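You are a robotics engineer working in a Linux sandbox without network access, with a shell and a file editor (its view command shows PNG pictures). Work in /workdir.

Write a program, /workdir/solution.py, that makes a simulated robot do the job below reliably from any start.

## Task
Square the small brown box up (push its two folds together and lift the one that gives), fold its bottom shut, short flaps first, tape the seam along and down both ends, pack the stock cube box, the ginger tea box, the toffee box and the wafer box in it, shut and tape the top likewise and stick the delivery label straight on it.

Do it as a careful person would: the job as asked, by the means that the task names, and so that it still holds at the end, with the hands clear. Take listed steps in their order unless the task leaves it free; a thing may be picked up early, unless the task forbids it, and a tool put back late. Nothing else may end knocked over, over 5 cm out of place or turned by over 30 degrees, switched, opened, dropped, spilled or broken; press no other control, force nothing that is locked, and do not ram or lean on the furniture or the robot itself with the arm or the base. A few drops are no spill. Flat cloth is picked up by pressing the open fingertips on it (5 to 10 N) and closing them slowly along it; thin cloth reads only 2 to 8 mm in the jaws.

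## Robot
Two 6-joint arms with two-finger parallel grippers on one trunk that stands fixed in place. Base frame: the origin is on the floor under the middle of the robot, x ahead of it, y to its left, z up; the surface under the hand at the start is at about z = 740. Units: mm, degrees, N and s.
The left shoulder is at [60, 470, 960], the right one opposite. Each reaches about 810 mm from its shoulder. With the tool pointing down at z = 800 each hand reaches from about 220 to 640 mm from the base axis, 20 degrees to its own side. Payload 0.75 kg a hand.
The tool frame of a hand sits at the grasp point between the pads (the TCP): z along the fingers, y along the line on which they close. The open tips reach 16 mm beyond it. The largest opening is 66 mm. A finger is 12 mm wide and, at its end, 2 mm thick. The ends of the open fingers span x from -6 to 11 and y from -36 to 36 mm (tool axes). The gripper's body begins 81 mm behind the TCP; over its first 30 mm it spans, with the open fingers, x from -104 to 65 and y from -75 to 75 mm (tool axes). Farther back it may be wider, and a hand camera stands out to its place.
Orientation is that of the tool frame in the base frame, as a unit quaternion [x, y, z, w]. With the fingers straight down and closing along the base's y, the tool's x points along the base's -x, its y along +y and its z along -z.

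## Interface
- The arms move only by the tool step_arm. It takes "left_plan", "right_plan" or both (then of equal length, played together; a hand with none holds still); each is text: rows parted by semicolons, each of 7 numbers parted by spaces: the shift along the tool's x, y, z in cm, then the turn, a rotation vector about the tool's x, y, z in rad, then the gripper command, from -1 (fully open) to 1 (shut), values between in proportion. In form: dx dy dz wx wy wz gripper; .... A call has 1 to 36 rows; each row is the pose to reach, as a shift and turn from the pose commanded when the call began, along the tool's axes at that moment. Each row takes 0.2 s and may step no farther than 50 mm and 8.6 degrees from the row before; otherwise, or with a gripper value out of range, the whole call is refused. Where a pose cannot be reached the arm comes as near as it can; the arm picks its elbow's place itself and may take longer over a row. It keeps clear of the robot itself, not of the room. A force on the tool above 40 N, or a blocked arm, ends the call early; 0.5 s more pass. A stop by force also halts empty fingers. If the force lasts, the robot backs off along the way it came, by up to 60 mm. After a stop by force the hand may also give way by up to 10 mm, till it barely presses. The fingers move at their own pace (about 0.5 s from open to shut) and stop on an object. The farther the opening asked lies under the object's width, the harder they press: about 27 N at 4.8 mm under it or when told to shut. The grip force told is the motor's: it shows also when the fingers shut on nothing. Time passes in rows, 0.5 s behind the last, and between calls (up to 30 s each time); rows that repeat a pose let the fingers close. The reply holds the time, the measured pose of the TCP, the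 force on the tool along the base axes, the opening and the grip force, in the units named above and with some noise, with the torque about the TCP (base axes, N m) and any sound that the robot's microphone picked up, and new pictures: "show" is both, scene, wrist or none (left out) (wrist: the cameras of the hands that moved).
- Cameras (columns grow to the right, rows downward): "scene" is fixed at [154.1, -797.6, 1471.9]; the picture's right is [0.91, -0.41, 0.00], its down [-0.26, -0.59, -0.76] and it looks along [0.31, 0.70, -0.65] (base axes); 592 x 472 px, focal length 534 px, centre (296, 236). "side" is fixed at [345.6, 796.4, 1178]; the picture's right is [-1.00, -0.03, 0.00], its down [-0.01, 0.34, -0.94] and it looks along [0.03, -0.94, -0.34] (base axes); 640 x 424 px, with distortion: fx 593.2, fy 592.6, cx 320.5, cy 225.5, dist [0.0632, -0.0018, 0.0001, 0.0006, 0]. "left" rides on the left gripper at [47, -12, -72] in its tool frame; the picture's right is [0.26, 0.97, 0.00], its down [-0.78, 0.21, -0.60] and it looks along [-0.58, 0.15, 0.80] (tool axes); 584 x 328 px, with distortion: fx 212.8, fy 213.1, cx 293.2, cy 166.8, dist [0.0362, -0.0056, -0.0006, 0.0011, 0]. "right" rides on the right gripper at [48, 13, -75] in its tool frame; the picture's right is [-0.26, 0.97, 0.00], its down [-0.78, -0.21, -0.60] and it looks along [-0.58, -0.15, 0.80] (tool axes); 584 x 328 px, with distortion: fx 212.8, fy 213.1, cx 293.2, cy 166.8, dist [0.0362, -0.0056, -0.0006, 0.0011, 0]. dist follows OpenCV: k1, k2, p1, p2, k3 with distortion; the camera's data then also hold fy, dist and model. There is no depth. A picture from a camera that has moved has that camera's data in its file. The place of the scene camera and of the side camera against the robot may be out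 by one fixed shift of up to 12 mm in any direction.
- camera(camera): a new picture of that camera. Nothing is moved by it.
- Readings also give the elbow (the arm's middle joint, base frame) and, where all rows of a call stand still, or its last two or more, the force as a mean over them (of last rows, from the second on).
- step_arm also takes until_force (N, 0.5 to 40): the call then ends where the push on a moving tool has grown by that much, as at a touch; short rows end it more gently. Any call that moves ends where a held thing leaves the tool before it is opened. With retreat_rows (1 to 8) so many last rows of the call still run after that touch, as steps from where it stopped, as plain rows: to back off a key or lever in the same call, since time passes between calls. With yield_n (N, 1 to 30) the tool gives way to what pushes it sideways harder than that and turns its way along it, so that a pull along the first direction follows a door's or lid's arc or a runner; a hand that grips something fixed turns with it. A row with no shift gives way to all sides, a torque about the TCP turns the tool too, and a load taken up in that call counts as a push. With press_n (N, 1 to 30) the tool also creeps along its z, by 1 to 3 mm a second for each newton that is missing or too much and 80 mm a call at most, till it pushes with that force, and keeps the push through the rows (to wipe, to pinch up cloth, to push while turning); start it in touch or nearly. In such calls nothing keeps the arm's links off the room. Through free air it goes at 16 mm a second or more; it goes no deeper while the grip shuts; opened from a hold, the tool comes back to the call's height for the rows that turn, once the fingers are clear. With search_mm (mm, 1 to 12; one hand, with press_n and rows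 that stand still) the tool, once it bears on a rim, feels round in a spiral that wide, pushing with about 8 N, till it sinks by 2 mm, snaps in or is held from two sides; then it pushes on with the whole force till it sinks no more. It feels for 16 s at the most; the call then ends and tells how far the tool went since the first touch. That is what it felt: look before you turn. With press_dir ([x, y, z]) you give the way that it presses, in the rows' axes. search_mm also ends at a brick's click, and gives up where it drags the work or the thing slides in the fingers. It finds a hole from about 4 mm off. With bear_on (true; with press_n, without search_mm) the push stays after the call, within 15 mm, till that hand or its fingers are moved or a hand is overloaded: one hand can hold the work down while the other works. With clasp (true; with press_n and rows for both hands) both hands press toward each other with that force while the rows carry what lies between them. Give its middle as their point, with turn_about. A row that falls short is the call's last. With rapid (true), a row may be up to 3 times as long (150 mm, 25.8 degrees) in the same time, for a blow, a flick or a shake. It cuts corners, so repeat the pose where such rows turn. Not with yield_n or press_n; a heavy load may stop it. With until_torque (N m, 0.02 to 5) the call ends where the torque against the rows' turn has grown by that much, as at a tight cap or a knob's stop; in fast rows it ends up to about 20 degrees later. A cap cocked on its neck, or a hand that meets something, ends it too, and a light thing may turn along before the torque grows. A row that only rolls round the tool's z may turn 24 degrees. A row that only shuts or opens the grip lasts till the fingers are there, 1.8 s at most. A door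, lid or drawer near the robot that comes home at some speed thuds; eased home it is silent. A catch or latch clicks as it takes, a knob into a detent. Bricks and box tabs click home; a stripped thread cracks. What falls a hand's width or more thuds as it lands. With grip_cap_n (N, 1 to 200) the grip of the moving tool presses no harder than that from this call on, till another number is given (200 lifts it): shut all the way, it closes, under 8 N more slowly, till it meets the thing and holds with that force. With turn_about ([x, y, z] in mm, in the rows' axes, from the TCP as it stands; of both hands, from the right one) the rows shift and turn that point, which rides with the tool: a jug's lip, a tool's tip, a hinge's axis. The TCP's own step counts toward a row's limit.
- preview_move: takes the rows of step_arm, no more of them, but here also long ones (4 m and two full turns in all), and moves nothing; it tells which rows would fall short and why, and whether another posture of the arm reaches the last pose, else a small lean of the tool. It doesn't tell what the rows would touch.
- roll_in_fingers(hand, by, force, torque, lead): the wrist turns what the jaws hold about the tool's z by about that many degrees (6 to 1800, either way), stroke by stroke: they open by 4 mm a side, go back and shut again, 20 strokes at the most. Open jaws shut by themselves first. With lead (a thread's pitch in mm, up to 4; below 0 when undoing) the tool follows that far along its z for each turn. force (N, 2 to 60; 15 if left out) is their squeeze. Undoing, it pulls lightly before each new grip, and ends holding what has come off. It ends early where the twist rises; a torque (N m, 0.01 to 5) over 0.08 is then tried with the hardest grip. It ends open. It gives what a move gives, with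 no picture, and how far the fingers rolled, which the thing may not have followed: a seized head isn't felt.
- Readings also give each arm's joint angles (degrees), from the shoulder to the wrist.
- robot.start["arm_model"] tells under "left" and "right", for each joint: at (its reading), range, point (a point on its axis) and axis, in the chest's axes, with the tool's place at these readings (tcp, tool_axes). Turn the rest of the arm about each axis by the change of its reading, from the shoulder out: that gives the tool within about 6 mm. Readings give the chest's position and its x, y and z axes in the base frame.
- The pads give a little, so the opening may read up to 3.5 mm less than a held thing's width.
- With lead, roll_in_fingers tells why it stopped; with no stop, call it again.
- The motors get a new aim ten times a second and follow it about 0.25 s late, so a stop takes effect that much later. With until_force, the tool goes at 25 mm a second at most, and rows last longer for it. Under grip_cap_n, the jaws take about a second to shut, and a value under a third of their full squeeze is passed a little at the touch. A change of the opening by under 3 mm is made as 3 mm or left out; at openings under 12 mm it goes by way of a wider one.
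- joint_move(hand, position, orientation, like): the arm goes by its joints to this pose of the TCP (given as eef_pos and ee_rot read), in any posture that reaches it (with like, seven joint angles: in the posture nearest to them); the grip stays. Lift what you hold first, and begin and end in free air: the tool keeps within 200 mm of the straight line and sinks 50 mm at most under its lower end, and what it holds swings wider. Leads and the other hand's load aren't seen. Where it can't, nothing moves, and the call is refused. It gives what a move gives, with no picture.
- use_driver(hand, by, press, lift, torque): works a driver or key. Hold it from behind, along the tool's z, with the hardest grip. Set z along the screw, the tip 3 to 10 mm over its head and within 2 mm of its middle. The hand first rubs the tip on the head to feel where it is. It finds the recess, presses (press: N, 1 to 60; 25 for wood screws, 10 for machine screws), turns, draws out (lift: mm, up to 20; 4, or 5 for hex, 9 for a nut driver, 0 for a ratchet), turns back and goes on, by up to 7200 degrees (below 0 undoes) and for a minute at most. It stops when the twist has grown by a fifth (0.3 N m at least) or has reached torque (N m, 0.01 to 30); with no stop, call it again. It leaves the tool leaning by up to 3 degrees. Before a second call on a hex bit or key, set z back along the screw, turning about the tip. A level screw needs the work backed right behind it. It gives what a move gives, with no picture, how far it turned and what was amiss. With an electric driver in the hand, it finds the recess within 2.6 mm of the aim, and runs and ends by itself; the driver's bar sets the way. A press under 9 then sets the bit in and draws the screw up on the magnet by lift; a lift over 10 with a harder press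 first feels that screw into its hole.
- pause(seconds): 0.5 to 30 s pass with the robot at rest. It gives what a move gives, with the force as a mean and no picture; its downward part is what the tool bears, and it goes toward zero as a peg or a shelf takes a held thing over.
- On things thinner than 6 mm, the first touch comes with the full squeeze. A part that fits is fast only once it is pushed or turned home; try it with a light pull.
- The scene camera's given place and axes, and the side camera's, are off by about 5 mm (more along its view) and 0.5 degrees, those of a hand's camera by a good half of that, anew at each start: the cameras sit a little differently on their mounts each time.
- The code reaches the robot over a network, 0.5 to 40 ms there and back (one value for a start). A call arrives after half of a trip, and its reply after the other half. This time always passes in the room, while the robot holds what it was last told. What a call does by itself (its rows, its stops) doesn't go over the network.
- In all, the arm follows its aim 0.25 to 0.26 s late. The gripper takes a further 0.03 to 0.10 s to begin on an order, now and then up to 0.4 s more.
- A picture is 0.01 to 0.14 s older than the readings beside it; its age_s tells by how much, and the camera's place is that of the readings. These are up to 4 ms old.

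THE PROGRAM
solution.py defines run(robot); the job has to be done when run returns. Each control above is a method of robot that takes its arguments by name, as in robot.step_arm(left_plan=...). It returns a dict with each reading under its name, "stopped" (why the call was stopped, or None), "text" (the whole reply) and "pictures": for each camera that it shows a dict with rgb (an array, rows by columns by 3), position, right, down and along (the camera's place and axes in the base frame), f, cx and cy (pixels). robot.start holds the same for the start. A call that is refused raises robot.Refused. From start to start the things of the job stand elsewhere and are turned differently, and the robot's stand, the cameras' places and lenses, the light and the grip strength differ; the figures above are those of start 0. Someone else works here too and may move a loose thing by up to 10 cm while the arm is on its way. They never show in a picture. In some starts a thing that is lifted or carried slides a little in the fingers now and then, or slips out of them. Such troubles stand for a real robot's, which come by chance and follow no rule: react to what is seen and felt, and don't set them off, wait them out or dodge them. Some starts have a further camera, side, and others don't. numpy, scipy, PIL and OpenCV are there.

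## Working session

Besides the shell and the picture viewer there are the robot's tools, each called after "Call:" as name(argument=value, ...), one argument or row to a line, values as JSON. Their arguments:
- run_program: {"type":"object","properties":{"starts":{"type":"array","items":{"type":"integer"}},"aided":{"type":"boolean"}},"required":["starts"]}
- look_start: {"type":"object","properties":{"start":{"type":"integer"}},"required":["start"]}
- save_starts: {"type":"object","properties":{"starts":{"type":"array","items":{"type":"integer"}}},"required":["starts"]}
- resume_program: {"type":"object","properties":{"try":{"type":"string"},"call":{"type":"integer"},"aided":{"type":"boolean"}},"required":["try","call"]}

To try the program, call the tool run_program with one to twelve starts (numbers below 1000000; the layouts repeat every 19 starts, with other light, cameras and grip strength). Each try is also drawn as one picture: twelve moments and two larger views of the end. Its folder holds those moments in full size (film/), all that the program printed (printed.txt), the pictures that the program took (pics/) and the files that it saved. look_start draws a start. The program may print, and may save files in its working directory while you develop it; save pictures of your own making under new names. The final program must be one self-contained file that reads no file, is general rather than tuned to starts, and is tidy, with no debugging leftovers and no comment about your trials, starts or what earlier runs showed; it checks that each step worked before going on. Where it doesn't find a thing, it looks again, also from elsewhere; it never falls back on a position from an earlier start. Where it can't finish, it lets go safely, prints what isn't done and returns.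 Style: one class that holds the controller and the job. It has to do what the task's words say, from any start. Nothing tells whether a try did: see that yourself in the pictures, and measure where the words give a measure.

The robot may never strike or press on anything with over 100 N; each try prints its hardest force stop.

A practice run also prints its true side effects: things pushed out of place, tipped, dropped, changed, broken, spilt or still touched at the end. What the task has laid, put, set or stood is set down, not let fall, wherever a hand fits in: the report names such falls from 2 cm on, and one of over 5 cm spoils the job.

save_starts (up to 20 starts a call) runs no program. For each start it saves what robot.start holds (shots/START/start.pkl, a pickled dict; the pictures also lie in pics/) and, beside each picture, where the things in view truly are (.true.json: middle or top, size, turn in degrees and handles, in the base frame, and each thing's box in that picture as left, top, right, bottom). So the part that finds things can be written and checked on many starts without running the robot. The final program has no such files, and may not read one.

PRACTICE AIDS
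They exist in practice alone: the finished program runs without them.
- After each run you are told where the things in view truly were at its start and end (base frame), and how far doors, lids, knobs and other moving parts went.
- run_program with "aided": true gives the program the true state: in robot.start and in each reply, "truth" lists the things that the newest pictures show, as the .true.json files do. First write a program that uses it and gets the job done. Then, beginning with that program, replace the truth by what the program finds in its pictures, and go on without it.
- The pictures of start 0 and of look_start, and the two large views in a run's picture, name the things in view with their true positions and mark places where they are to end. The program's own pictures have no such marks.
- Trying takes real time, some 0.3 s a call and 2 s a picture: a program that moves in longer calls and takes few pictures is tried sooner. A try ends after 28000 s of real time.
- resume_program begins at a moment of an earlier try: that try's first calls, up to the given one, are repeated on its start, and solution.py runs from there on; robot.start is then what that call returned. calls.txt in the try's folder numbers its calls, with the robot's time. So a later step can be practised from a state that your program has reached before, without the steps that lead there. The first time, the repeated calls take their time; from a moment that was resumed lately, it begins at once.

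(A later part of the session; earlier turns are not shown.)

```bash
cd /workdir && cat src/g_job.py
```

```text
    # -------------------------------------------------------------- making the box

    def box(self):
        return box_pose(self.stance, self.known[self.stance])

    def squaring(self, x, ignore=()):
        """Both hands' ways for squaring a flat carton that lies at x, and their merit."""
        ignore = (*ignore, 'box', 'table')
        stops = [(heel / 3 + abs(slant - 30) / 2, heel, slant, side) for heel in (0, 10) for slant in (30, 24, 36, 16) for side in (1, -1)]
        stop, left = self.choose('left', partial(squaring_stop, x), stops, ignore, 0)
        lifts = [(abs(y) / 10, (5.5, 4, 7)[self.setbacks % 3], y, side) for y in (0, -35, 35) for side in (1, -1)]
        lift, right = self.choose('right', partial(squaring_lift, x), lifts, ignore, OPEN)
        return {'left': stop, 'right': lift}, min(left, right)

    def standing(self, x, ignore=()):
        options = [(abs(along) / 5 + abs(abs(slant) - 20) / 8, along, slant, side)
                   for along in (0, -25, 25) for slant in (-30, -15, 0, 15, 22, 30, 37) for side in (1, -1)]
        return self.choose('right', partial(standing_up, x, box_pose('inverted', self.bench - CREEP)), options, (*ignore, 'box'), 50)

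    def turning(self, x, filling, ignore=()):
        def script(hand, turn, rolls):
            return turning_over(hand, box_pose('inverted', x), box_pose('upright', filling), turn, rolls[hand])
        options = [(abs(left - 100) / 8 + right / 3, turn, dict(left=left, right=right))
                   for turn in (1, -1) for left in (100, 75, 125, 150) for right in (0, 12)]
        return self.choose_both(script, options, (0, OPEN), ignore)

    def sliding(self, stance, x, place, ignore=()):
        def script(hand, along, pitches):
            return clasping(hand, stance, x, place, along, pitches[hand])
        options = [(abs(along) / 10 + (left + right - 18) / 4, along, dict(left=left, right=right))
                   for along in (0, -30, -60) for left in (9, 28) for right in (9, 28, 42)]
        return self.choose_both(script, options, (OPEN, OPEN), ignore)

    def closing(self, B, ignore=()):
        options = [((turn - 38) / 1.5, side, turn) for side in (1, -1) for turn in (38, 46, 54)]
        return self.choose('left', partial(holding_long, B), options, ('box', *ignore), OPEN)

    def folding_right(self, stance, x, flap, skew=0, ignore=()):
        script = partial(folding, box_pose(stance, x), hinge(flap, 0, skew), flap in (NEAR, FAR))
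        slants = (0, -8, -16, -24, -32) if flap == RIGHT else (0, 8, -8)
        return self.choose('right', script, [(abs(a) / 2, side, a) for side in (1, -1) for a in slants], ('box', *ignore), 0)

    def folding_left(self, stance, x, skew=0, ignore=()):
        options = [(0, -10, 0), (5, -12, 7), (10, -20, 14), (15, -30, 20), (20, -45, 26)]
        return self.choose('left', partial(folding_level, box_pose(stance, x), hinge(LEFT, 0, skew)), options, ('box', *ignore), OPEN)

    def course(self, stance, x, grip, ignore=()):
        """The tool's way when it tapes a box that stands at x, and its merit."""
        way = [taping(box_pose(stance, x), *step) @ grip for steps in taping_steps(stance, grip).values() for step in steps]
        return way, self.rate('right', way, ('box', 'tape gun', *ignore), 22, *gun_load(grip))[0]

    def sealing(self, stance, x, ignore=()):
        """The merits of the ways that tape a box at x, and that hold and fold its long flaps."""
        yield self.course(stance, x, gun_grip(11), ignore)[1]
        yield self.closing(box_pose(stance, x), ignore)[1] - 3
        yield self.folding_right(stance, x, RIGHT, 0, ignore)[1]
        yield self.folding_left(stance, x, 0, ignore)[1]

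    def choose_places(self):
        """Chooses where the box is shut and where it is filled."""
        def for_filling(x):
            yield min(2 * gap(footprint(x), fixed), (x[0] - self.table[0]) / 2 - 25)
            yield self.turning(x, x, GOODS)[1] + 14

        def for_shutting(x):
            yield 2 * min(gap(footprint(x), fixed), gap(footprint(x - CREEP), fixed))
            yield (x[0] - self.table[0]) / 2 - 27
            yield from (merit + 11 for stance in ('upright', 'inverted') for merit in self.sealing(stance, x, GOODS))
            yield self.sliding('upright', self.filling, x, GOODS)[1] + 12
            yield self.sliding('inverted', x, self.filling, GOODS)[1] + 12
        fixed = self.obstacles(('box', 'stand', 'shoulders', *GOODS))
        shifts = [(np.linalg.norm(shift) / 8, FILLING + shift) for shift in itertools.product((0, -15, 15, 30), range(0, 91, 15), (0, 6, -6))]
        (self.filling,), _ = self.best(shifts, lambda x: least(for_filling(x)))
        shifts = [(np.linalg.norm(np.multiply(shift, [1, .7, 2])) / 10, BENCH + shift)
                  for shift in itertools.product((0, 10, -10, 20, 30), (0, -20, -40, -60, 20), (0, -3, -6, 3))]
        (self.bench,), _ = self.best(shifts, lambda x: least(for_shutting(x)))

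    def choose_drag(self):
        """Where to press on the flat carton and how to draw it so that it can be squared and stood up."""
        def merits(along, pull):
            x = dragged(flat, along, pull)
            yield 3 * (apply(lying(x), [[-140, -127, 0], [180, -127, 0]])[:, 0].min() - STAND - 8 * pull.any())
            if pull.any():
                yield 3 * (gap(flat_solids(x)[0], fixed) - min(room, 20)) + 30
                yield 3 * (x[0] - min(flat[0], self.table[0] + 105)) + 30
            yield self.standing(squared(x), GOODS)[1] + 6
            yield self.squaring(x, GOODS)[1] + (2 if pull.any() else 8)
        fixed, flat = self.obstacles(('box', 'stand', 'shoulders', *GOODS)), self.known['flat']
        room = gap(flat_solids(flat)[0], fixed)
        drags = [(4 + far / 20, along, rot(UP, toward) @ EX * far)
                 for along in (-130, 0, 130) for far in (40, 70, 100) for toward in range(0, 360, 45)]
        return self.best([(0, 0, 0 * EX)] + drags, lambda *o: least(merits(*o)))[0]

    def make_room(self, place):
        """Moves the goods that are hard to grip, or that box or left hand would hit if the carton is squared at this place."""
        def free(name, x, margin):
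            solid, = goods_solids(name, x)
            return gap(solid, areas) > margin and all((block_distance(c, solid) - r).min() > margin for c, r in lanes)
        areas = [footprint(self.bench - CREEP, 10), footprint(self.filling, 45)]
        areas += flat_solids(place) if np.abs(place - self.known['flat']).max() > 1 else []
        ways = [ways['left'] for ways, _ in (self.squaring(place), self.sliding('upright', self.filling, self.bench, GOODS),
                                             *[self.turning(x, self.filling, GOODS) for x in (self.bench, self.filling)])]
        paths = [self.rate('left', way, ('box', 'table', *GOODS), 0)[1] for way in ways]
        lanes = [self.balls('left', path, 0) for path in paths if path is not None]
        for name in sorted(GOODS, key=lambda name: -self.known[name][1]):
            self.draw_goods(name, partial(free, name, margin=18))
            if not free(name, self.known[name], 9):
                if not any(self.shift_goods(name, [x for x in self.free_spots(name) if free(name, x, m)]) for m in (22, 12)):
                    raise RuntimeError('there is no free spot for the %s' % name)

    def lay_out(self):
        """Clears the work place, and draws the flat carton to where both hands get at it."""
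        self.choose_places()
        for _ in range(4):
            flat = self.see('right', 'flat')
            along, pull = self.choose_drag()
            self.make_room(dragged(flat, along, pull))
            if not pull.any():
                return
            self.drag('box', apply(lying(flat), [along, 0, 14]), pull, (0, 60, -60), 11)

    def square(self):
        self.lay_out()
        ways, _ = self.squaring(self.see('right', 'flat'))
        (stop, lift), inward = ways.values(), -lying(self.known['flat'])[:3, 0]
        self.together(ways, (0, OPEN), ('box', 'table'))
        if not self.unmoved('right', 'flat'):
            raise RuntimeError('the box has been moved')
        self.both(ways, 1, 1, 8)
        for harder in range(0, 21, 3):
            self.move({'right': shifted(lift[2], harder * inward)}, mm=3)
            if np.dot(self.reading['right_contact_force'], inward + UP / 3) < -13:
                break
        self.move({'right': [shifted(T, harder * share * inward) for T, share in zip(lift[3:7], (1, 1, .7, .3))]}, mm=4)
        self.move({'right': lift[7:9]}, mm=8)
        self.move({'left': stop[2:5], 'right': lift[8:11]}, mm=6)
        self.move({'right': lift[11]}, mm=5)
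        if self.pressing('right', -UP) < 2:
            raise RuntimeError('the fold has not risen')
        self.move({'left': stop[5:]}, mm=15)
        self.move({'right': lift[12:]}, mm=8)
        self.note('tube', squared(self.known['flat']))
        tube, views = self.see('right', 'tube'), [self.picture('right')]
        flat = self.search(views, flat_model, [self.known['flat']], [20, 20, 10])
        if abs(tube[3]) > 30 or self.cover(views, flat_model(flat)) > self.cover(views, THINGS['tube']['model'](tube)):
            self.note('flat', flat)
            raise RuntimeError('the box has sprung back')

    def stand_up(self):
        """Stands the tube on its top flaps, so that its bottom is up."""
        way, _ = self.standing(self.known['tube'])
        self.opening['right'] = OPEN
        self.park('left')
        self.reach('right', way, ('box',))
        self.move({'right': way[1]}, mm=12)
        if not 1 < self.jaws('right', 0) < 12:
            self.jaws('right', OPEN)
            raise RuntimeError('the fingers missed the flap')
        self.move({'right': way[2:6]}, mm=12, deg=4)
        self.jaws('right', 50)
        self.move({'right': way[6]})
        self.note('inverted', np.r_[self.bench - CREEP, .7 * self.known['tube'][3], np.zeros(4)])
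        self.see('right', 'inverted')

    def turn_over(self):
        if self.turning(self.see('right', 'inverted'), self.filling)[1] < 3:
            self.slide(self.filling)
        ways, _ = self.turning(self.known['inverted'], self.filling)
        self.together(ways, (0, OPEN))
        self.both(ways, 1, 1, 12)
        self.settle(*SIDE)
        for first, last, mm in ((2, 2, 4), (3, 16, 12), (17, 17, 5), (18, 19, 8)):
            self.both(ways, first, last, mm)
        self.note('inverted', np.r_[self.filling, self.known['inverted'][3:]])
        if self.taped(0, looks=1):
            raise RuntimeError('the box has not turned over')
        self.note('upright', np.r_[self.filling, np.zeros(5)])

    def clasp(self, place):
        ways, merit = self.sliding(self.stance, self.known[self.stance], place)
        if merit > WORST:
            self.together(ways, (OPEN, OPEN))
            self.both(ways, 1, 1, 12)
            self.settle(*SIDE)
            self.both(ways, 2, 2, 4)
            self.both(ways, 3, 6, 7)
            self.note(self.stance, np.r_[place, self.known[self.stance][3:]])
        return merit > WORST

    def push(self, aside, turn):
        x = self.known[self.stance]
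        place = np.r_[apply(lying(x), aside * EY)[:2], x[2] + turn, x[3:]]
        way, merit = self.choose('right', partial(clasping, 'right', self.stance, x, place, 0), [(0, 9), (5, 28), (8, 42)], ('box',), OPEN)
        if merit > WORST:
            self.opening['right'] = OPEN
            self.reach('right', way, ('box',))
            self.move({'right': way[1:]}, mm=7)
            self.note(self.stance, place)
        return merit > WORST

    def tow(self, far):
        x, options = self.known[self.stance], [(abs(slant) / 4, slant, side) for slant in (0, 15, -15) for side in (1, -1)]
        way, merit = self.choose('right', partial(towing, self.box(), hinge(RIGHT, x[4 + RIGHT], x[3]), far), options, ('box',), 50)
        if merit > WORST:
            self.opening['right'] = 50
            self.reach('right', way, ('box',))
            self.move({'right': way[1]}, mm=12)
            self.jaws('right', 0)
            self.move({'right': way[2]}, mm=6)
            self.jaws('right', 50)
            self.move({'right': way[3]})
            self.note(self.stance, np.r_[apply(lying(x), far * EX)[:2], x[2:]])
        return merit > WORST

    def slide(self, place, within=18):
        """Brings the standing box to a place between both hands, which have to turn farther than it does.

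        They hardly take it along its seam: that way it is towed, as long as a long flap stands.
        If it stands too far right for the left hand, the right one pushes it over.
        """
        slack = 0
        for _ in range(5):
            x = self.known[self.stance]
            ahead, aside = (place - x[:3])[:2] @ lying(x)[:2, :2] * [x[4 + RIGHT] < 20, 1]
            across = max(abs(aside), 2.5 * abs(x[2] - place[2]))
            if max(abs(ahead), across) < within:
                return
            aim = place + [0, 0, slack * np.clip((place[2] - x[2]) / 3, -1, 1)]
            if abs(ahead) > across and self.tow(ahead):
                self.see('right', self.stance)
            elif self.clasp(aim):
                slack = min(abs(aim[2] - self.see('right', self.stance)[2]), 14)
            elif aside > within and self.push(aside, np.clip(place[2] - x[2], -aside / 5, aside / 5)):
                self.see('right', self.stance)
            else:
                return

    def bend_long_flaps(self, script, rest):
        ways, _ = self.choose_both(lambda hand, along: script(hand, self.box(), along), [(0, 0), (8, -25), (16, -50)], (OPEN, OPEN))
        self.together(ways, (OPEN, OPEN))
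        self.both(ways, 1, 99, 7)
        self.note_flaps({LEFT: rest, RIGHT: rest})
        self.see('right', 'upright')

    # -------------------------------------------------------------- packing

    def next_goods(self):
        """The first of the goods still to be packed that lies, or can be laid, where the right hand can take it."""
        for name in GOODS:
            if name not in self.packed.values():
                if self.handy(name, self.known[name]) > GOOD or \
                        self.shift_goods(name, [x for x in self.free_spots(name) if self.handy(name, x) > GOOD]):
                    return name
        raise RuntimeError('the right hand cannot get at the goods')

    def pack(self, count):
        """Packs one more of the goods, unless there are so many in the box."""
        def way_in(column, row, tilt, turn):
            end = packing(self.box(), half, column, row, tilt) @ pose(R=rot(UP, turn)) @ grip
            return [shifted(end, self.box()[:3, :3] @ [-x * column, -y * row, z]) for x, y, z in ((10, 25, 200), (2, 2, 35), (0, 0, 2))]
        if len(self.packed) >= count:
            return
        if self.see('right', 'upright')[[4 + LEFT, 4 + RIGHT]].mean() > -10:
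            self.bend_long_flaps(spreading, -25)
        name = self.next_goods()
< truncated lines 267-416 >
....max() < (8 if merit(x) > 0 else 3):
                break
            self.dropped['tape gun'] = 'right'
            if not self.fetch_gun(x, away):
                self.rake_gun(x)
        self.dropped.pop('tape gun', None)

    def fetch_gun(self, x, away):
        """Draws the gun to its place, or lifts it there if it has to be turned round or over, and tells whether it could."""
        def way(script, *option):
            return script(self.known['tape gun'], *option)
        drawing = [(along / 10 + abs(slant) / 6 - turn / 60, x + away, along, slant, turn) for turn in (180, 0)
                   for along, slant in ((0, 0), (0, 24), (40, -15), (90, -25), (90, 0), (100, 32))]
        hanging = [(abs(along - 70) / 5 + abs(slant) / 5 + abs(around) / 90, AT_HAND, along, slant, turn, around)
                   for along in (70, 90, 45) for slant in (0, 20, -20) for turn in (0, 180) for around in (0, 360, -360)]
        free = x[3] < .5 and abs(away[2]) < 50 and self.gun_room(x, away) > -5
        for suits, script, options, force in ((free, gun_drawing, drawing, 100), (x[3] < 1.5, gun_hanging, hanging, 15)):
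            if suits and self.choose('right', partial(way, script), options, ('tape gun', 'table'), 44)[1] > -12:
                self.draw('right', 'tape gun', partial(way, script), options, 22, 44, force)
                return True
        return False

    def gun_room(self, x, step):
        return min(gap(solid, self.solids['box']) for share in (.3, .6, 1) for solid in gun_solids(x + share * step)[2:])

    def rake_gun(self, x):
        """Drags the gun by its roll to where it can be gripped. If it stands on edge, this tips it over."""
        top = apply(gun_pose(x), ROLL) + 25 * UP
        if x[3] > 1.5:
            across = gun_pose(x)[:3, 2]
            self.drag('tape gun', top + 45 * across, -90 * across, range(-180, 180, 30), 0)
        else:
            def merit(pull):
                return max(self.rate('right', dragging(top + 22 * unit(pull), pull, turn), ('tape gun', 'table'), 0)[0]
                           for turn in range(-180, 180, 30)) + min(self.gun_room(x, np.r_[pull, 0]), 0)
            pulls = [rot(UP, toward) @ EX * 110 for toward in range(0, 360, 30)]
            (pull,), _ = self.best([(math.dist(x[:2] + pull[:2], AT_HAND[:2]) / 8, pull) for pull in pulls], merit)
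            self.drag('tape gun', top + 22 * unit(pull), pull, range(-180, 180, 30), 11)
        self.see('right', 'tape gun')

    def take_gun(self):
        """Brings the gun to the far end of the box, and tells whether it sits well enough in the hand to tape with."""
        course = partial(self.course, self.stance, self.known[self.stance])
        self.find_gun()
        costs = {slant: 38 - slant - course(gun_grip(slant))[1] for slant in (15, 11, 7)}
        options = [(cost + abs(aside - 76) / 10 - turn / 8 + nearer / 15, slant, aside, turn, nearer)
                   for slant, cost in costs.items() for aside in (76, 60) for turn in (0, -20, -40) for nearer in (0, 50, 100)]
        self.take('right', 'tape gun', lambda *o: gun_picking(self.known['tape gun'], *o), options, 22, 44, 100)
        G = gun_pose(self.known['tape gun'])
        self.grip = inv(G) @ self.aim('right') @ pose((inv(self.aim('right')) @ self.at('right'))[:3, 3] * [1, 0, 1])
        self.held['right'], self.load['right'] = gun_load(self.grip)
        self.move({'right': self.holding['right'][1][3:]}, mm=8, deg=3)
        self.reach('right', course(self.grip)[0], ('box',))
        self.see_gun()
        return any(path[0, 4] * self.wanted['right'][4] > 0 and self.ease(path) > 3 for path in self.ways('right', course(self.grip)[0]))

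    def roll(self, steps, mm=6, pried=0):
        """Takes the gun through some steps, and gives what was heard: tape rips as it is laid, and snaps as it is cut."""
        grip, self.heard = about(self.grip[:3, 3], UP, pried) @ self.grip, ''
        self.move({'right': [taping(self.box(), *step) @ grip for step in steps]}, mm=mm, deg=3)
        return self.heard

    def pried(self, width):
        """The degrees by which the gun has given way, from how far it pries the jaws open beyond this width."""
        return np.clip(4.7 * (self.reading['right_width'] - width), 0, 18)

    def roll_on(self, steps, width):
        """Feels for an end of the box with the roller and rolls along it, again and harder if the tape does not take."""
        before, (x, *first), (_, *last) = steps
        end = np.sign(x)
        for harder in (0, 3, 6):
            taken = 'rip' in self.roll([before, (x - end * harder, *first)], 4, -end * self.pried(width))
            pried = -end * self.pried(width)
            gun = self.at('right') @ inv(self.grip) @ about(self.grip[:3, 3], UP, -pried)
            wall, _, z = apply(inv(self.box()) @ gun, ROLLER)
            aim = wall - end * (11 + harder)
            if 'rip' in self.roll([(aim, z + 5, *first[1:]), (aim, *last)], 4, pried) and taken or harder == 6:
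                return
            self.roll([(before[0] + 5 * end, *last), (before[0] + 5 * end, *first)], 8, pried)

    def cut(self, steps, width):
        return any('snap' in self.roll([(x + deeper, *rest) for x, *rest in steps], 6, self.pried(width)) for deeper in (0, 4, 8))

    def tape(self):
        """Runs the gun up the far end, along the seam and down the near end, and cuts the tape there."""
        for _ in range(2):
            if self.take_gun():
                break
            self.put_back('right')
        else:
            raise RuntimeError('the tape gun keeps slipping')
        steps, width = taping_steps(self.stance, self.grip), self.reading['right_width']
        self.roll(steps['come'], mm=10)
        self.roll_on(steps['up'], width)
        self.roll(steps['over'])
        self.see_gun(again=True)
        steps = taping_steps(self.stance, self.grip)
        self.roll(steps['start'])
        aside, _ = self.choose('left', partial(holding_aside, self.aim('left'), self.box()),
                               [(turn / 2, turn) for turn in range(0, 33, 8)], ('box',))
        self.move({'left': aside[1:]}, mm=10)
        self.roll(steps['along'])
        self.roll(steps['round'])
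        self.see_gun(again=True)
        self.roll_on(steps['down'], width)
        cut = self.cut(steps['cut'], width)
        self.roll(steps['off'], mm=10)
        self.move({'left': [aside[2], back(aside[2], 100)]})
        self.busy.clear()
        self.put_back('right')
        if not cut:
            raise RuntimeError('the tape was not cut')

    def taped(self, end, looks=3):
        """Whether there is tape down the far (1) or the near end (-1), or along the seam (0). In one look, glare may hide it."""
        B = self.box()
        points = np.linspace([113.5 * end, 0, 43], [113.5 * end, 0, 21], 6) if end else np.linspace([-95, 0, TOP], [95, 0, TOP], 20)
        places = self.viewpoints('right', apply(B, points.mean(0)), (180, 280), (30, 55) if end else (10, 45), ('box',),
                                 heading(-end * B[:3, 0]) + np.array([-35, 35]) if end else (0, 360), 22, 1000)
        if not len(places):
            raise RuntimeError('the tape is not to be seen')
        self.opening['right'], seen, found, tried = OPEN, False, False, []
        for _ in range(looks):
            self.go_to_any('right', [q for q in places if all(np.abs(q - p)[:3].max() > .2 for p in tried)] or places)
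            tried.append(self.wanted['right'])
            view = self.picture('right')
            pixels = np.array([project(view, self.camera(view), apply(B, points + y * EY)) for y in (-7, 7, -52, 52)]).T[::-1]
            hue = map_coordinates(cv2.blur(view['layers'][0] - view['layers'][1], (3, 3)), pixels, order=1)
            light = np.log(map_coordinates(view['layers'][2], pixels, order=1) + .02)
            visible = map_coordinates(view['colours'] != COLOURS.index('hidden'), pixels, order=0).all(1)
            browner, brighter = (shade[:, :2].min(1) - shade[:, 2:].max(1) for shade in (hue, light))
            seen, found = seen | visible, found | visible & ((browner > .12) | (brighter > .1))
            if found.sum() > .8 * max(seen.sum(), len(points) / 2):
                return True
        return False

    def seal(self):
        """Shuts and tapes the upper end of the box, unless that is found done."""
        folded = self.known[self.stance][4 + RIGHT] > 30
        self.see('right', self.stance, otherwise={LEFT: 50, RIGHT: 50} if folded else None)
        if folded:
            if all(map(self.taped, (1, 0, -1))):
                return
            self.note_flaps({LEFT: 50, RIGHT: 50})
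        self.shut()
        self.tape()
        if not all(map(self.taped, (1, 0, -1))):
            raise RuntimeError('the tape has gaps')

    # -------------------------------------------------------------- the label

    def labelling(self):
        """The left hand's ways to peel the label off and to lay it on the box, the label's place there, and their merit."""
        def ways(turn, side, aside):
            grip, place = label_grip(turn, side), self.box() @ pose([0, aside, TOP])
            return peeling(lying(self.known['feeder'], FEEDER_HEIGHT), grip), laying(place, grip), place

        def merit(*option):
            return least(self.rate('left', way, (touched,), 26)[0] for way, touched in zip(ways(*option), ('feeder', 'box')))
        option, found = self.best([(abs(turn + 15) / 5 + aside / 10, turn, side, aside)
                                   for turn in (0, -15, -25, -35, -45) for side in (1, -1) for aside in (0, 12, 25)], merit)
        return *ways(*option), found

    def peel(self):
        """Takes the label from its feeder; the box makes way if it has to."""
        self.see('left', 'feeder')
        if self.labelling()[3] < GOOD:
            self.see('right', 'upright')
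            self.slide(self.filling)
        way = self.labelling()[0]
        self.opening['left'] = 26
        self.reach('left', way, ('feeder',))
        self.settle('left')
        self.move({'left': way[1]}, mm=6)
        self.jaws('left', 0)
        self.move({'left': way[2:]}, mm=6)
        self.pinch = inv(lying(self.known['feeder'], FEEDER_HEIGHT)) @ way[1]

    def label_error(self, place):
        """The label's pose as seen from the place where it should lie."""
        self.note('label', [*place[:2, 3], heading(place[:, 0]), 12])
        return inv(place) @ lying(self.see('right', 'label'), place[2, 3])

    def lay_label(self):
        """Lays the label on the box without letting go of it, and again if it lies askew. Gives its place and the hand's way."""
        self.busy = {'left'}
        for askew in (2.5, 3.5, 5):
            self.see('right', 'upright')
            places = [(aside / 10, self.box() @ pose([0, aside, TOP])) for aside in (0, 12, 25)]
            (place,), _ = self.best(places, lambda place: self.rate('left', laying(place, self.pinch), ('box',))[0])
            lay, self.held['left'] = laying(place, self.pinch), np.array([[0, 0, 65, 50.]])
            self.reach('left', lay, ('box',))
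            self.held['left'] = np.zeros((0, 4))
            if self.unmoved('right', 'upright'):
                self.move({'left': lay[1:3]}, mm=6, deg=3)
                error = self.label_error(place) if self.setbacks < 2 else pose()
                if np.less(apart(error, pose()), (18, askew)).all():
                    return place, lay
                self.move({'left': lay[1::-1]}, mm=8, deg=3)
                self.pinch = inv(error) @ self.pinch
        raise RuntimeError('the label does not lie straight')

    def label(self):
        if self.pinch is None:
            self.peel()
        place, lay = self.lay_label()
        self.dab(place, [38])
        self.opening['left'], self.pinch = 14, None
        self.move({'left': [lay[3], lay[3]]})
        self.move({'left': lay[4]}, mm=4)
        self.move({'left': lay[5]})
        self.busy.clear()
        self.move({'right': shifted(self.aim('right'), 35 * UP)})
        self.dab(place, [14, -14, -42])
        self.move({'right': shifted(self.aim('right'), 60 * UP)})
        print('The label lies %.0f mm and %.0f degrees off its place.' % apart(self.label_error(place), pose()))

    def dab(self, place, spots):
        """Presses the label on at some spots along it, and stays on the last."""
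        way, _ = self.choose('right', partial(dabbing, place, spots), [(0, 1), (0, -1)], ('box',), 36)
        self.opening['right'] = 36
        self.reach('right', way, ('box',))
        self.move({'right': way[1:]}, mm=6)

    # -------------------------------------------------------------- the whole job

    def let_go(self):
        """Draws both hands back from whatever they touch, and sets down what they hold."""
        self.busy.clear()
        for hand in SIDE:
            width = self.reading[hand + '_width']
            if self.lost(hand):
                name = self.unload(hand)
                self.dropped[name] = hand
                self.note(name, np.r_[self.at(hand)[:2, 3], self.known[name][2:]])
                self.jaws(hand, OPEN, grip_cap_n=200)
            elif hand not in self.holding and width > self.opening[hand] + 1.5:
                self.jaws(hand, min(width + 25, OPEN), grip_cap_n=200)
            ways = [shifted(back(self.at(hand), far), up * UP) for far, up in ((50, 40), (0, 60), (50, 0))]
            ways = [T for T in ways if self.follow(hand, self.wanted[hand], [T], [6]) is not None]
            if ways and self.clearance(hand, self.wanted[hand])[0] < 20:
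                self.move({hand: ways[0]}, mm=10)
        for hand in list(self.holding):
            self.put_back(hand)
        for hand in SIDE:
            self.park(hand)

    def steps(self):
        return [('find the things', self.survey), ('square the box', self.square), ('stand it up', self.stand_up),
                ('shut and tape its bottom', self.seal), ('turn it over', self.turn_over),
                *[('pack %d of the goods' % count, partial(self.pack, count)) for count in (1, 2, 3, 4)],
                ('shut and tape the top', self.seal), ('stick the label on', self.label), ('clear the hands', self.let_go)]

    def attempt(self, what, step):
        try:
            step()
            return True
        except Exception as trouble:
            print('Could not %s: %s.' % (what, trouble))
            return False

    def work(self):
        steps = self.steps()
        for k, (what, step) in enumerate(steps):
            for self.setbacks in range(5):
                if self.attempt(what, step):
                    break
                for remedy in (('let go', self.let_go), ('find what has fallen', self.find_fallen)):
                    self.attempt(*remedy) or self.attempt(*remedy)
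            else:
                print('Not done: %s.' % ', '.join(what for what, _ in steps[k:]))
                return
        print('The box is packed, taped and labelled.')
```

```bash
cd /workdir; cat src/d_look.py src/e_find.py
```

```text
    # -------------------------------------------------------------- looking

    def viewpoints(self, hand, target, distance, slant, ignore=(), headings=(0, 360), below=-17, count=300):
        """Postures from which the hand's camera has a free sight of a point, so many degrees below its axis."""
        found, chance, solids = [], self.random.uniform, self.obstacles(ignore)
        theirs, sizes = self.balls(OTHER[hand], self.wanted[OTHER[hand]])
        for _ in range(count):
            along = lean(rot(UP, chance(*headings)) @ EX, chance(*slant))
            eye = target - chance(*distance) * along
            camera = pose(eye, rot(along, chance(0, 360)) @ axes(along, x=EX) @ rot(EX, below))
            postures = [q for q in self.postures(hand, camera @ inv(self.mount[hand])) if self.ease(q[None]) > 10 and abs(q[4]) > .35]
            sight = np.linspace(eye, target - 70 * along, 12)
            if postures and (np.linalg.norm(sight[:, None] - theirs, axis=2) - sizes).min() > 30 \
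                    and all(block_distance(sight, solid).min() > 15 for solid in solids):
                found += postures
        found = np.reshape(found, (-1, 6))
        return found[(self.clearance(hand, found, opening=OPEN) > 35) & (found[:, 2] < 2.5)] if len(found) else found

    def picture(self, hand):
        """A view from a hand's camera: straightened, sorted by colour, with the arms marked as hiding it."""
        shot = self.call('camera', camera=hand)['pictures'][hand]
        view = dict(hand=hand, joints=self.joints(hand), focus=np.array([shot['f'], shot.get('fy', shot['f'])]),
                    centre=np.array([shot['cx'], shot['cy']]) - .5)
        lens = np.vstack([np.column_stack([np.diag(view['focus']), view['centre']]), UP])
        rgb = cv2.undistort(shot['rgb'], lens, np.array(shot.get('dist', [0] * 5), float)).astype(np.float32)
        colours = view['colours'] = classify(rgb, self.cast.setdefault(hand, colour_cast(rgb)))
        fingers = np.vstack([(FINGER + [0, self.reading[hand + '_width'] / 2, 0]) * [1, s, 1] for s in (1, -1)])
        fingers = outline(view, project(view, self.mount[hand], fingers), np.arange(len(fingers)).reshape(2, -1))[0]
        other, (height, width) = OTHER[hand], colours.shape
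        centres, radii = self.balls(other, self.joints(other), held=np.zeros((0, 4)))
        centres = apply(inv(self.camera(view)), centres[0])
        sight = rays(view, np.stack(np.meshgrid(np.arange(1.5, width, 4), np.arange(1.5, height, 4)), -1))
        beside = np.sqrt(np.abs((centres ** 2).sum(1) - np.maximum(sight @ centres.T, 0) ** 2)) - radii
        beside = cv2.resize(beside.min(-1), (width, height))
        plain = grown(~grown(~np.isin(colours, [COLOURS.index('grey'), COLOURS.index('dark')]) & (fingers == 0), 2), 3)
        vivid = np.isin(colours, [COLOURS.index(name) for name in ('yellow', 'green', 'red', 'blue')])
        hidden = ~vivid & ((fingers > 0) | (beside < -2)) | plain & (grown(fingers, 20) | (beside < 30))
        colours[hidden | grown(rgb.max(-1) == 0, 2)] = COLOURS.index('hidden')
        return dict(view, logs=np.log(cv2.GaussianBlur(rgb, (0, 0), 1) + 12), layers=[*cv2.split(chroma(rgb, .4)), rgb[..., 1] / 500])

    def camera(self, view):
        return self.tool(view['hand'], view['joints']) @ self.mount[view['hand']]

    def shows(self, view, points, colours):
        """For each of some points, whether a view has one of these colours there."""
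        pixels = project(view, self.camera(view), points).T[::-1]
        found = map_coordinates(view['colours'], pixels, order=0, cval=COLOURS.index('hidden'))
        return np.isin(found, [COLOURS.index(colour) for colour in colours.split()])

    def drawn(self, views, model):
        """The pixels of a model's corners in each view, and for each look the rows of its shapes."""
        shapes = [shape for look in model for shape in model[look]]
        rows = iter(np.split(np.arange(sum(map(len, shapes))), np.cumsum([len(shape) for shape in shapes])))
        pixels = np.array([project(view, self.camera(view), np.vstack(shapes)) for view in views])
        return pixels, {look: [next(rows) for _ in model[look]] for look in model}

    def cover(self, views, model):
        """The sum of the evidence that a model covers."""
        pixels, groups = self.drawn(views, model)
        total = 0
        for (view, seen), look in itertools.product(zip(views, pixels), groups):
            mask = outline(view, seen, groups[look])[0]
            total += cv2.mean(evidence(view, look), mask)[0] * cv2.countNonZero(mask)
        return total

    def search(self, views, model, guesses, steps):
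        """The parameters, climbed to from the best of some guesses, with which a model covers most evidence.

        Those from the fifth on are the angles of flaps, which may hardly show: they change only for a clear gain.
        """
        def worth(x):
            return self.cover(views, model(x)) - np.minimum(40 * np.abs(x - guesses[0])[4:], 350).sum()
        results = []
        for score, x in sorted(((worth(x), x) for x in guesses), key=lambda r: -r[0])[:3]:
            for scale in (1, .5, .25, .12):
                before = None
                while before != score:
                    before = score
                    for step in np.vstack([np.diag(steps), -np.diag(steps)]) * scale:
                        trial = worth(x + step) if step.any() else score
                        if trial > score + 2:
                            score, x = trial, x + step
            results.append((score, np.array(x, float)))
        return max(results, key=lambda r: r[0])[1]

    def refine(self, views, model, x, spread, prior=None, widths=(10, 6, 3, 2)):
        """Fits a model's outline to the edges in the views.

        Gives its numbers, for each view how many edge points it hit and sought, and how unsure each number is.
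        """
        prior = x if prior is None else prior
        for width in widths:
            pixels, groups = self.drawn(views, model(x))
            slopes = np.stack([self.drawn(views, model(x + d))[0] - pixels for d in .01 * np.eye(len(x))], -1) / .01
            found = [(k, *edges(view, look, pixels[k], groups[look], width))
                     for k, view in enumerate(views) for look in groups]
            misses = np.concatenate([A @ pixels[k].ravel() - b for k, A, b, _ in found])
            J = np.vstack([A @ slopes[k].reshape(-1, len(x)) for k, A, _, _ in found])
            step, stiff = np.zeros(len(x)), (max(width / 3, 1) / np.array(spread, float)) ** 2
            for scale in (1, .5, .3, .25, .25):
                weighted = J.T / (1 + ((misses + J @ step) / (scale * width)) ** 2)
                step = -np.linalg.solve(weighted @ J + np.diag(stiff), weighted @ misses + stiff * (x - prior))
            x = x + step
        owners = np.concatenate([[k] * len(b) for k, _, b, _ in found]).astype(int)
        hits = np.bincount(owners, np.abs(misses + J @ step) < 1.5, len(views))
        sought = np.bincount([k for k, *_ in found], [sought for *_, sought in found])
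        return x, hits, sought, np.sqrt(np.diag(np.linalg.inv(weighted @ J + np.diag(stiff))))

    def blobs(self, views, look, height, low, high):
        """Where patches of a look lie at some height, within these bounds of x and y."""
        found = []
        for view in views:
            camera = self.camera(view)
            _, _, stats, middles = cv2.connectedComponentsWithStats(cv2.erode((evidence(view, look) > 0).astype(np.uint8), None))
            for sight in rays(view, middles[1:][stats[1:, 4] > 40]) @ camera[:3, :3].T:
                point = (camera[:3, 3] + sight * (height - camera[2, 3]) / min(sight[2], -.01))[:2]
                if (point > low).all() and (point < high).all():
                    found.append(point)
        return found

    # -------------------------------------------------------------- finding things

    def note(self, name, x):
        """Keeps what is known of a thing; the box is one thing in whichever stance."""
        self.known[name] = np.array(x, float)
        if name in STANCES:
            self.stance = name
        self.solids['box' if name in STANCES else name] = THINGS[name]['solids'](self.known[name])

    def fit(self, views, name, guesses):
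        """A thing's numbers as some views show them, and whether its outline matches them well."""
        model, spread = THINGS[name]['model'], np.array(THINGS[name]['spread'])
        x = self.search(views, model, guesses, np.r_[20, 20, 10, np.where(spread[3:] > 10, 24, 0)])
        x, hits, sought, doubt = self.refine(views, model, x, spread)
        return x, hits.sum() > max(.5 * sought.sum(), 12) and doubt[:3].max() < 2

    def spot(self, views, name, low, high, headings, extras=()):
        """Guesses at a thing's numbers, from the patches of its colour between two corners of the table."""
        patches = self.blobs(views, THINGS[name]['look'], THINGS[name]['height'], low, high)
        guesses = [np.r_[p, a, extras] for p in patches for a in headings]
        if name == 'tape gun':
            return [np.r_[apply(gun_pose(x), -ROLL - 34 * EY * (round(x[3]) == 1))[:2], x[2:]] for x in guesses]
        return guesses

    def see(self, hand, name, here=False, otherwise=None):
        """Finds a thing anew with a hand's camera: from where that is, if here, and else or then from elsewhere.

        For the box, otherwise gives the angles that some flaps have if they are not as they should be.
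        """
        kind, before, views, fallen = THINGS[name], self.known[name], [], name in self.dropped and not here
        x = before
        for attempt in range(4):
            wider = 60 * attempt + 140 * fallen
            if attempt or not here:
                if attempt > 1 and OTHER[hand] not in self.busy:
                    self.park(OTHER[hand])
                fan = 22 + 15 * attempt if name in BOX_HEIGHT else 180
                places = self.viewpoints(hand, np.r_[x[:2], kind['height']], np.add(kind['distance'], [140 * fallen, wider]),
                                         np.add(kind['slant'], [0, 5 * attempt]),
                                         ('box' if name in (*STANCES, 'label') else name,),
                                         heading(x[:2] - SHOULDER[hand][:2]) + np.array([-fan, fan]))
                places = [q for q in places if all(apart(self.tool(hand, q), self.tool(hand, view['joints']))[1] > 35
                                                   for view in views)]
                if not places:
                    continue
                self.opening[hand] = OPEN
                self.go_to_any(hand, places, 4 * (name in STANCES))
            views = views[-1:] + [self.picture(hand)]
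            turns = (0, 45, 90, 135) if name in GOODS else before[2] + np.arange(-20, 340 if fallen else 21, 20)
            area = before[:2] + np.array([[-1], [1]]) * (130 + wider + 100 * fallen)
            rests = range(kind['rests'] if attempt or fallen else 0) or [before[3:]]
            guesses = [before] + [guess for rest in rests for guess in self.spot(views, name, *area, turns, rest)]
            x, sure = self.fit(views, name, guesses + [with_flaps(guess, otherwise) for guess in guesses if otherwise])
            if sure:
                self.note(name, x)
                return x
        raise RuntimeError('the %s is not to be seen' % ('box' if name in STANCES else name))

    def unmoved(self, hand, name):
        """Whether, seen from where a hand is, a thing still stands where it was found."""
        kind, before = THINGS[name], self.known[name]
        x, hits, sought, _ = self.refine([self.picture(hand)], kind['model'], before, np.minimum(kind['spread'], 4),
                                         widths=(16, 8, 4, 3))
        return hits[0] >= .3 * sought[0] - 3 and np.linalg.norm(x[:2] - before[:2]) < (16 if name in STANCES else 8)

    def adjust(self, views, x, widths):
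        """Fits the flat carton's place and the errors of both arms and their cameras to views of the carton."""
        def model(x):
            for hand, errors in zip(SIDE, x[3:].reshape(2, 15)):
                self.offset[hand], self.base[hand] = np.radians(errors[:6]), errors[6:9]
                self.mount[hand] = shifted(MOUNT[hand], errors[9:12]) @ pose(R=cv2.Rodrigues(np.radians(errors[12:]))[0])
            return flat_model(x)
        spread = [1e4] * 3 + [.8, .8, .8, 3, 3, 3, 12, 5, 5, 5, 4, 4, .3, .3, .3] * 2
        x, hits, sought, _ = self.refine(views, model, x, spread, np.r_[x[:3], np.zeros(30)], widths)
        model(x)
        return x, hits / np.maximum(sought, 1)

    def overview(self, shift):
        """Pictures of the whole table from both hands, high above it."""
        def above(hand, pitch):
            R = rot(EY, -pitch) @ rot(UP, -15 * SIDE[hand]) @ DOWN
            return pose([310 + 2 * pitch, 230 * SIDE[hand] - 100 + shift, 1110], R)
        views = []
        for hand in sorted(SIDE, key=lambda h: -self.arm_gap(h, self.postures(h, above(h, -5))[0])[0]):
            self.reach(hand, [above(hand, -5), above(hand, 15)])
        for pitch in (-5, 15):
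            self.move({hand: [above(hand, pitch)] * 2 for hand in SIDE})
            views += [self.picture(hand) for hand in SIDE]
        return views

    def tour(self, hand, target, count=7):
        """Pictures of a point from postures that differ as much as they can."""
        places, chosen, views = self.viewpoints(hand, target, (200, 430), (0, 55), ('unseen',), count=1200), [self.wanted[hand]], []
        for _ in range(min(count, len(places))):
            chosen.append(places[np.linalg.norm((places[:, None] - chosen) * [2, 2, 2, 1, 1.5, .7], axis=2).min(1).argmax()])
        chosen = chosen[1:]
        while chosen:
            self.travel(hand, chosen.pop(np.argmin([np.abs(q - self.wanted[hand]).sum() for q in chosen])))
            views.append(self.picture(hand))
        return views

    def table_edges(self, views):
        """How near to the robot and how far to the left the table top reaches."""
        grid = np.mgrid[150:700:5, -600:560:5, TABLE:TABLE + 1].reshape(3, -1).T
        top = grid[sum(self.shows(view, grid, 'table') - .6 * ~self.shows(view, grid, 'hidden') for view in views) > 0]
        return np.percentile(top[:, 0], 1), np.percentile(top[:, 1], 99)

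    def survey(self):
        """Calibrates both arms on the flat carton's outline, and finds everything on the table."""
        self.solids['unseen'] = [block(pose(), [STAND, -800, 700], [900, 600, 830]), block(pose(), [640, -800, 700], [900, 600, 1050])]
        views = self.overview(self.random.uniform(-60, 60) if self.cast else 0)
        guesses = self.spot(views, 'flat', (120, -600), (680, 100), range(-135, -40, 30))
        if not guesses:
            raise RuntimeError('the flat box is not to be seen')
        x = np.r_[self.search(views, flat_model, guesses, [24, 24, 12]), np.zeros(30)]
        x, _ = self.adjust(views, x, (40, 30, 20, 10, 5, 3))
        for hand in SIDE:
            self.park(OTHER[hand])
            views += self.tour(hand, apply(lying(x), [-60 * SIDE[hand], 0, 0]))
        x, shares = self.adjust(views, x, (30, 20, 10, 5, 3, 2, 2))
        if np.sort(shares)[2] < .45:
            raise RuntimeError('the pictures of the flat box do not agree')
        self.note('flat', x[:3])
        self.table = self.table_edges(views[:4])
        areas = {'tape gun': ((200, -850), (780, -200), (-30, 0, 30, 60), 0), 'feeder': ((380, -150), (780, 450), (-30, 0, 30)),
                 'leaflet': ((550, -750), (1100, 250), (-30, 0, 30)),
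                 **{name: ((170, -220), (740, 480), (0, 45, 90, 135), 0) for name in GOODS}}
        for name, area in areas.items():
            guesses, model = self.spot(views[:4], name, *area), THINGS[name]['model']
            if not guesses and name != 'leaflet':
                raise RuntimeError('the %s is not to be seen' % name)
            if name == 'feeder':
                model = lambda x: {**THINGS['feeder']['model'](x), 'dark/white grey': [corners(feeder_solids(x)[0])]}
            if guesses:
                rough = self.search(views[:4], model, guesses, np.r_[24, 24, 12, np.zeros(len(guesses[0]) - 3)])
                self.note(name, self.fit(views, name, [rough])[0])
        del self.solids['unseen']
```

```bash
cd /workdir && grep -n "TROUBLE\|^>" runs/084_start92/log.txt | cut -c1-220 | tail -22; tail -30 runs/084_start92/log.txt | cut -c1-260
```

```text
174:> 166 heard: rip
176:> 167 heard: rip
178:> 168 heard: rip
180:> 170 heard: rip, rip
183:> 172 heard: rip, rip, rip, rip
187:> 176 heard: rip
189:> 177 heard: rip
191:> 178 heard: snap
496:> 456 heard: rip
498:> 457 heard: rip
500:> 458 heard: rip
502:> 460 heard: rip, rip
505:> 462 heard: rip, rip, rip, rip
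509:> 466 heard: rip
511:> 467 heard: rip
513:> 468 heard: snap, rip, snap
541:TROUBLE 494 stick the label on RuntimeError('the feeder is not to be seen') ['label:2098', 'peel:2059', 'see:2251', 'see:1241']
555:TROUBLE 507 stick the label on RuntimeError('the feeder is not to be seen') ['label:2098', 'peel:2059', 'see:2251', 'see:1241']
569:TROUBLE 520 stick the label on RuntimeError('the feeder is not to be seen') ['label:2098', 'peel:2059', 'see:2251', 'see:1241']
583:TROUBLE 533 stick the label on RuntimeError('the feeder is not to be seen') ['label:2098', 'peel:2059', 'see:2251', 'see:1241']
597:TROUBLE 546 stick the label on RuntimeError('the feeder is not to be seen') ['label:2098', 'peel:2059', 'see:2251', 'see:1241']
523 let_go/park/go_to_any/travel:1029 t=1414 | R [300 -449 1090] e[0 1 0] F[2 2 1] w65.8 |
524 label/peel/see/go_to_any/travel:1029 t=1416 | L [302 448 982] e[-1 -2 -1] F[0 1 2] w65.7 |
fit 525 label/peel/see/fit:1237 [598.4 426.6 16.5] hits [0] of [0] doubt 40.0
526 label/peel/see/go_to_any/travel:1029 t=1419 | L [498 429 947] e[0 1 -2] F[-4 1 0] w65.7 |
fit 527 label/peel/see/fit:1237 [448.4 409. 30.3] hits [0 0] of [26 10] doubt 40.0
528 label/peel/see/park/go_to_any/travel:1029 t=1420 | R [300 -449 1090] e[0 1 0] F[3 2 2] w65.8 |
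529 label/peel/see/go_to_any/travel:1029 t=1423 | L [437 381 927] e[-2 -1 -2] F[-4 1 -1] w65.7 |
fit 530 label/peel/see/fit:1237 [284.1 334.6 75.6] hits [0 6] of [0 21] doubt 2.5
531 label/peel/see/park/go_to_any/travel:1029 t=1424 | R [300 -449 1090] e[0 1 0] F[3 1 2] w65.8 |
532 label/peel/see/go_to_any/travel:1029 t=1427 | L [285 302 946] e[0 -2 -2] F[2 -3 -0] w65.7 |
fit 533 label/peel/see/fit:1237 [186.7 358.1 81.9] hits [0 11] of [14 36] doubt 1.0
TROUBLE 533 stick the label on RuntimeError('the feeder is not to be seen') ['label:2098', 'peel:2059', 'see:2251', 'see:1241']
MARK T534 call 534 t=1427
535 let_go/park/go_to_any/travel:1029 t=1430 | L [300 449 1089] e[0 -1 -1] F[2 -2 2] w65.7 |
536 let_go/park/go_to_any/travel:1029 t=1431 | R [300 -449 1090] e[0 1 0] F[3 1 1] w65.8 |
537 label/peel/see/go_to_any/travel:1029 t=1433 | L [345 467 955] e[-1 1 0] F[-0 -0 2] w65.7 |
fit 538 label/peel/see/fit:1237 [558.4 376.6 91.5] hits [0] of [0] doubt 40.0
539 label/peel/see/go_to_any/travel:1029 t=1436 | L [451 415 1021] e[-1 -1 -0] F[-4 1 -2] w65.7 |
fit 540 label/peel/see/fit:1237 [183.8 516.2 76.3] hits [5 0] of [8 0] doubt 7.2
541 label/peel/see/park/go_to_any/travel:1029 t=1437 | R [300 -449 1090] e[0 1 0] F[2 0 2] w65.8 |
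542 label/peel/see/go_to_any/travel:1029 t=1440 | L [241 499 952] e[-1 0 -3] F[4 0 -1] w65.7 |
fit 543 label/peel/see/fit:1237 [326.5 608.9 90.6] hits [0 4] of [0 5] doubt 7.3
544 label/peel/see/park/go_to_any/travel:1029 t=1441 | R [300 -449 1090] e[0 1 0] F[2 1 2] w65.8 |
545 label/peel/see/go_to_any/travel:1029 t=1444 | L [263 563 1011] e[-1 -1 -0] F[3 0 2] w65.7 |
fit 546 label/peel/see/fit:1237 [ 76.6 782.7 86.5] hits [0 0] of [0 0] doubt 40.0
TROUBLE 546 stick the label on RuntimeError('the feeder is not to be seen') ['label:2098', 'peel:2059', 'see:2251', 'see:1241']
MARK T547 call 547 t=1444
548 let_go/park/go_to_any/travel:1029 t=1446 | L [300 449 1089] e[0 -1 -1] F[0 0 -1] w65.7 |
549 let_go/park/go_to_any/travel:1029 t=1447 | R [300 -449 1090] e[0 1 0] F[3 -0 2] w65.8 |
MARK 11 call 549 t=1447
```

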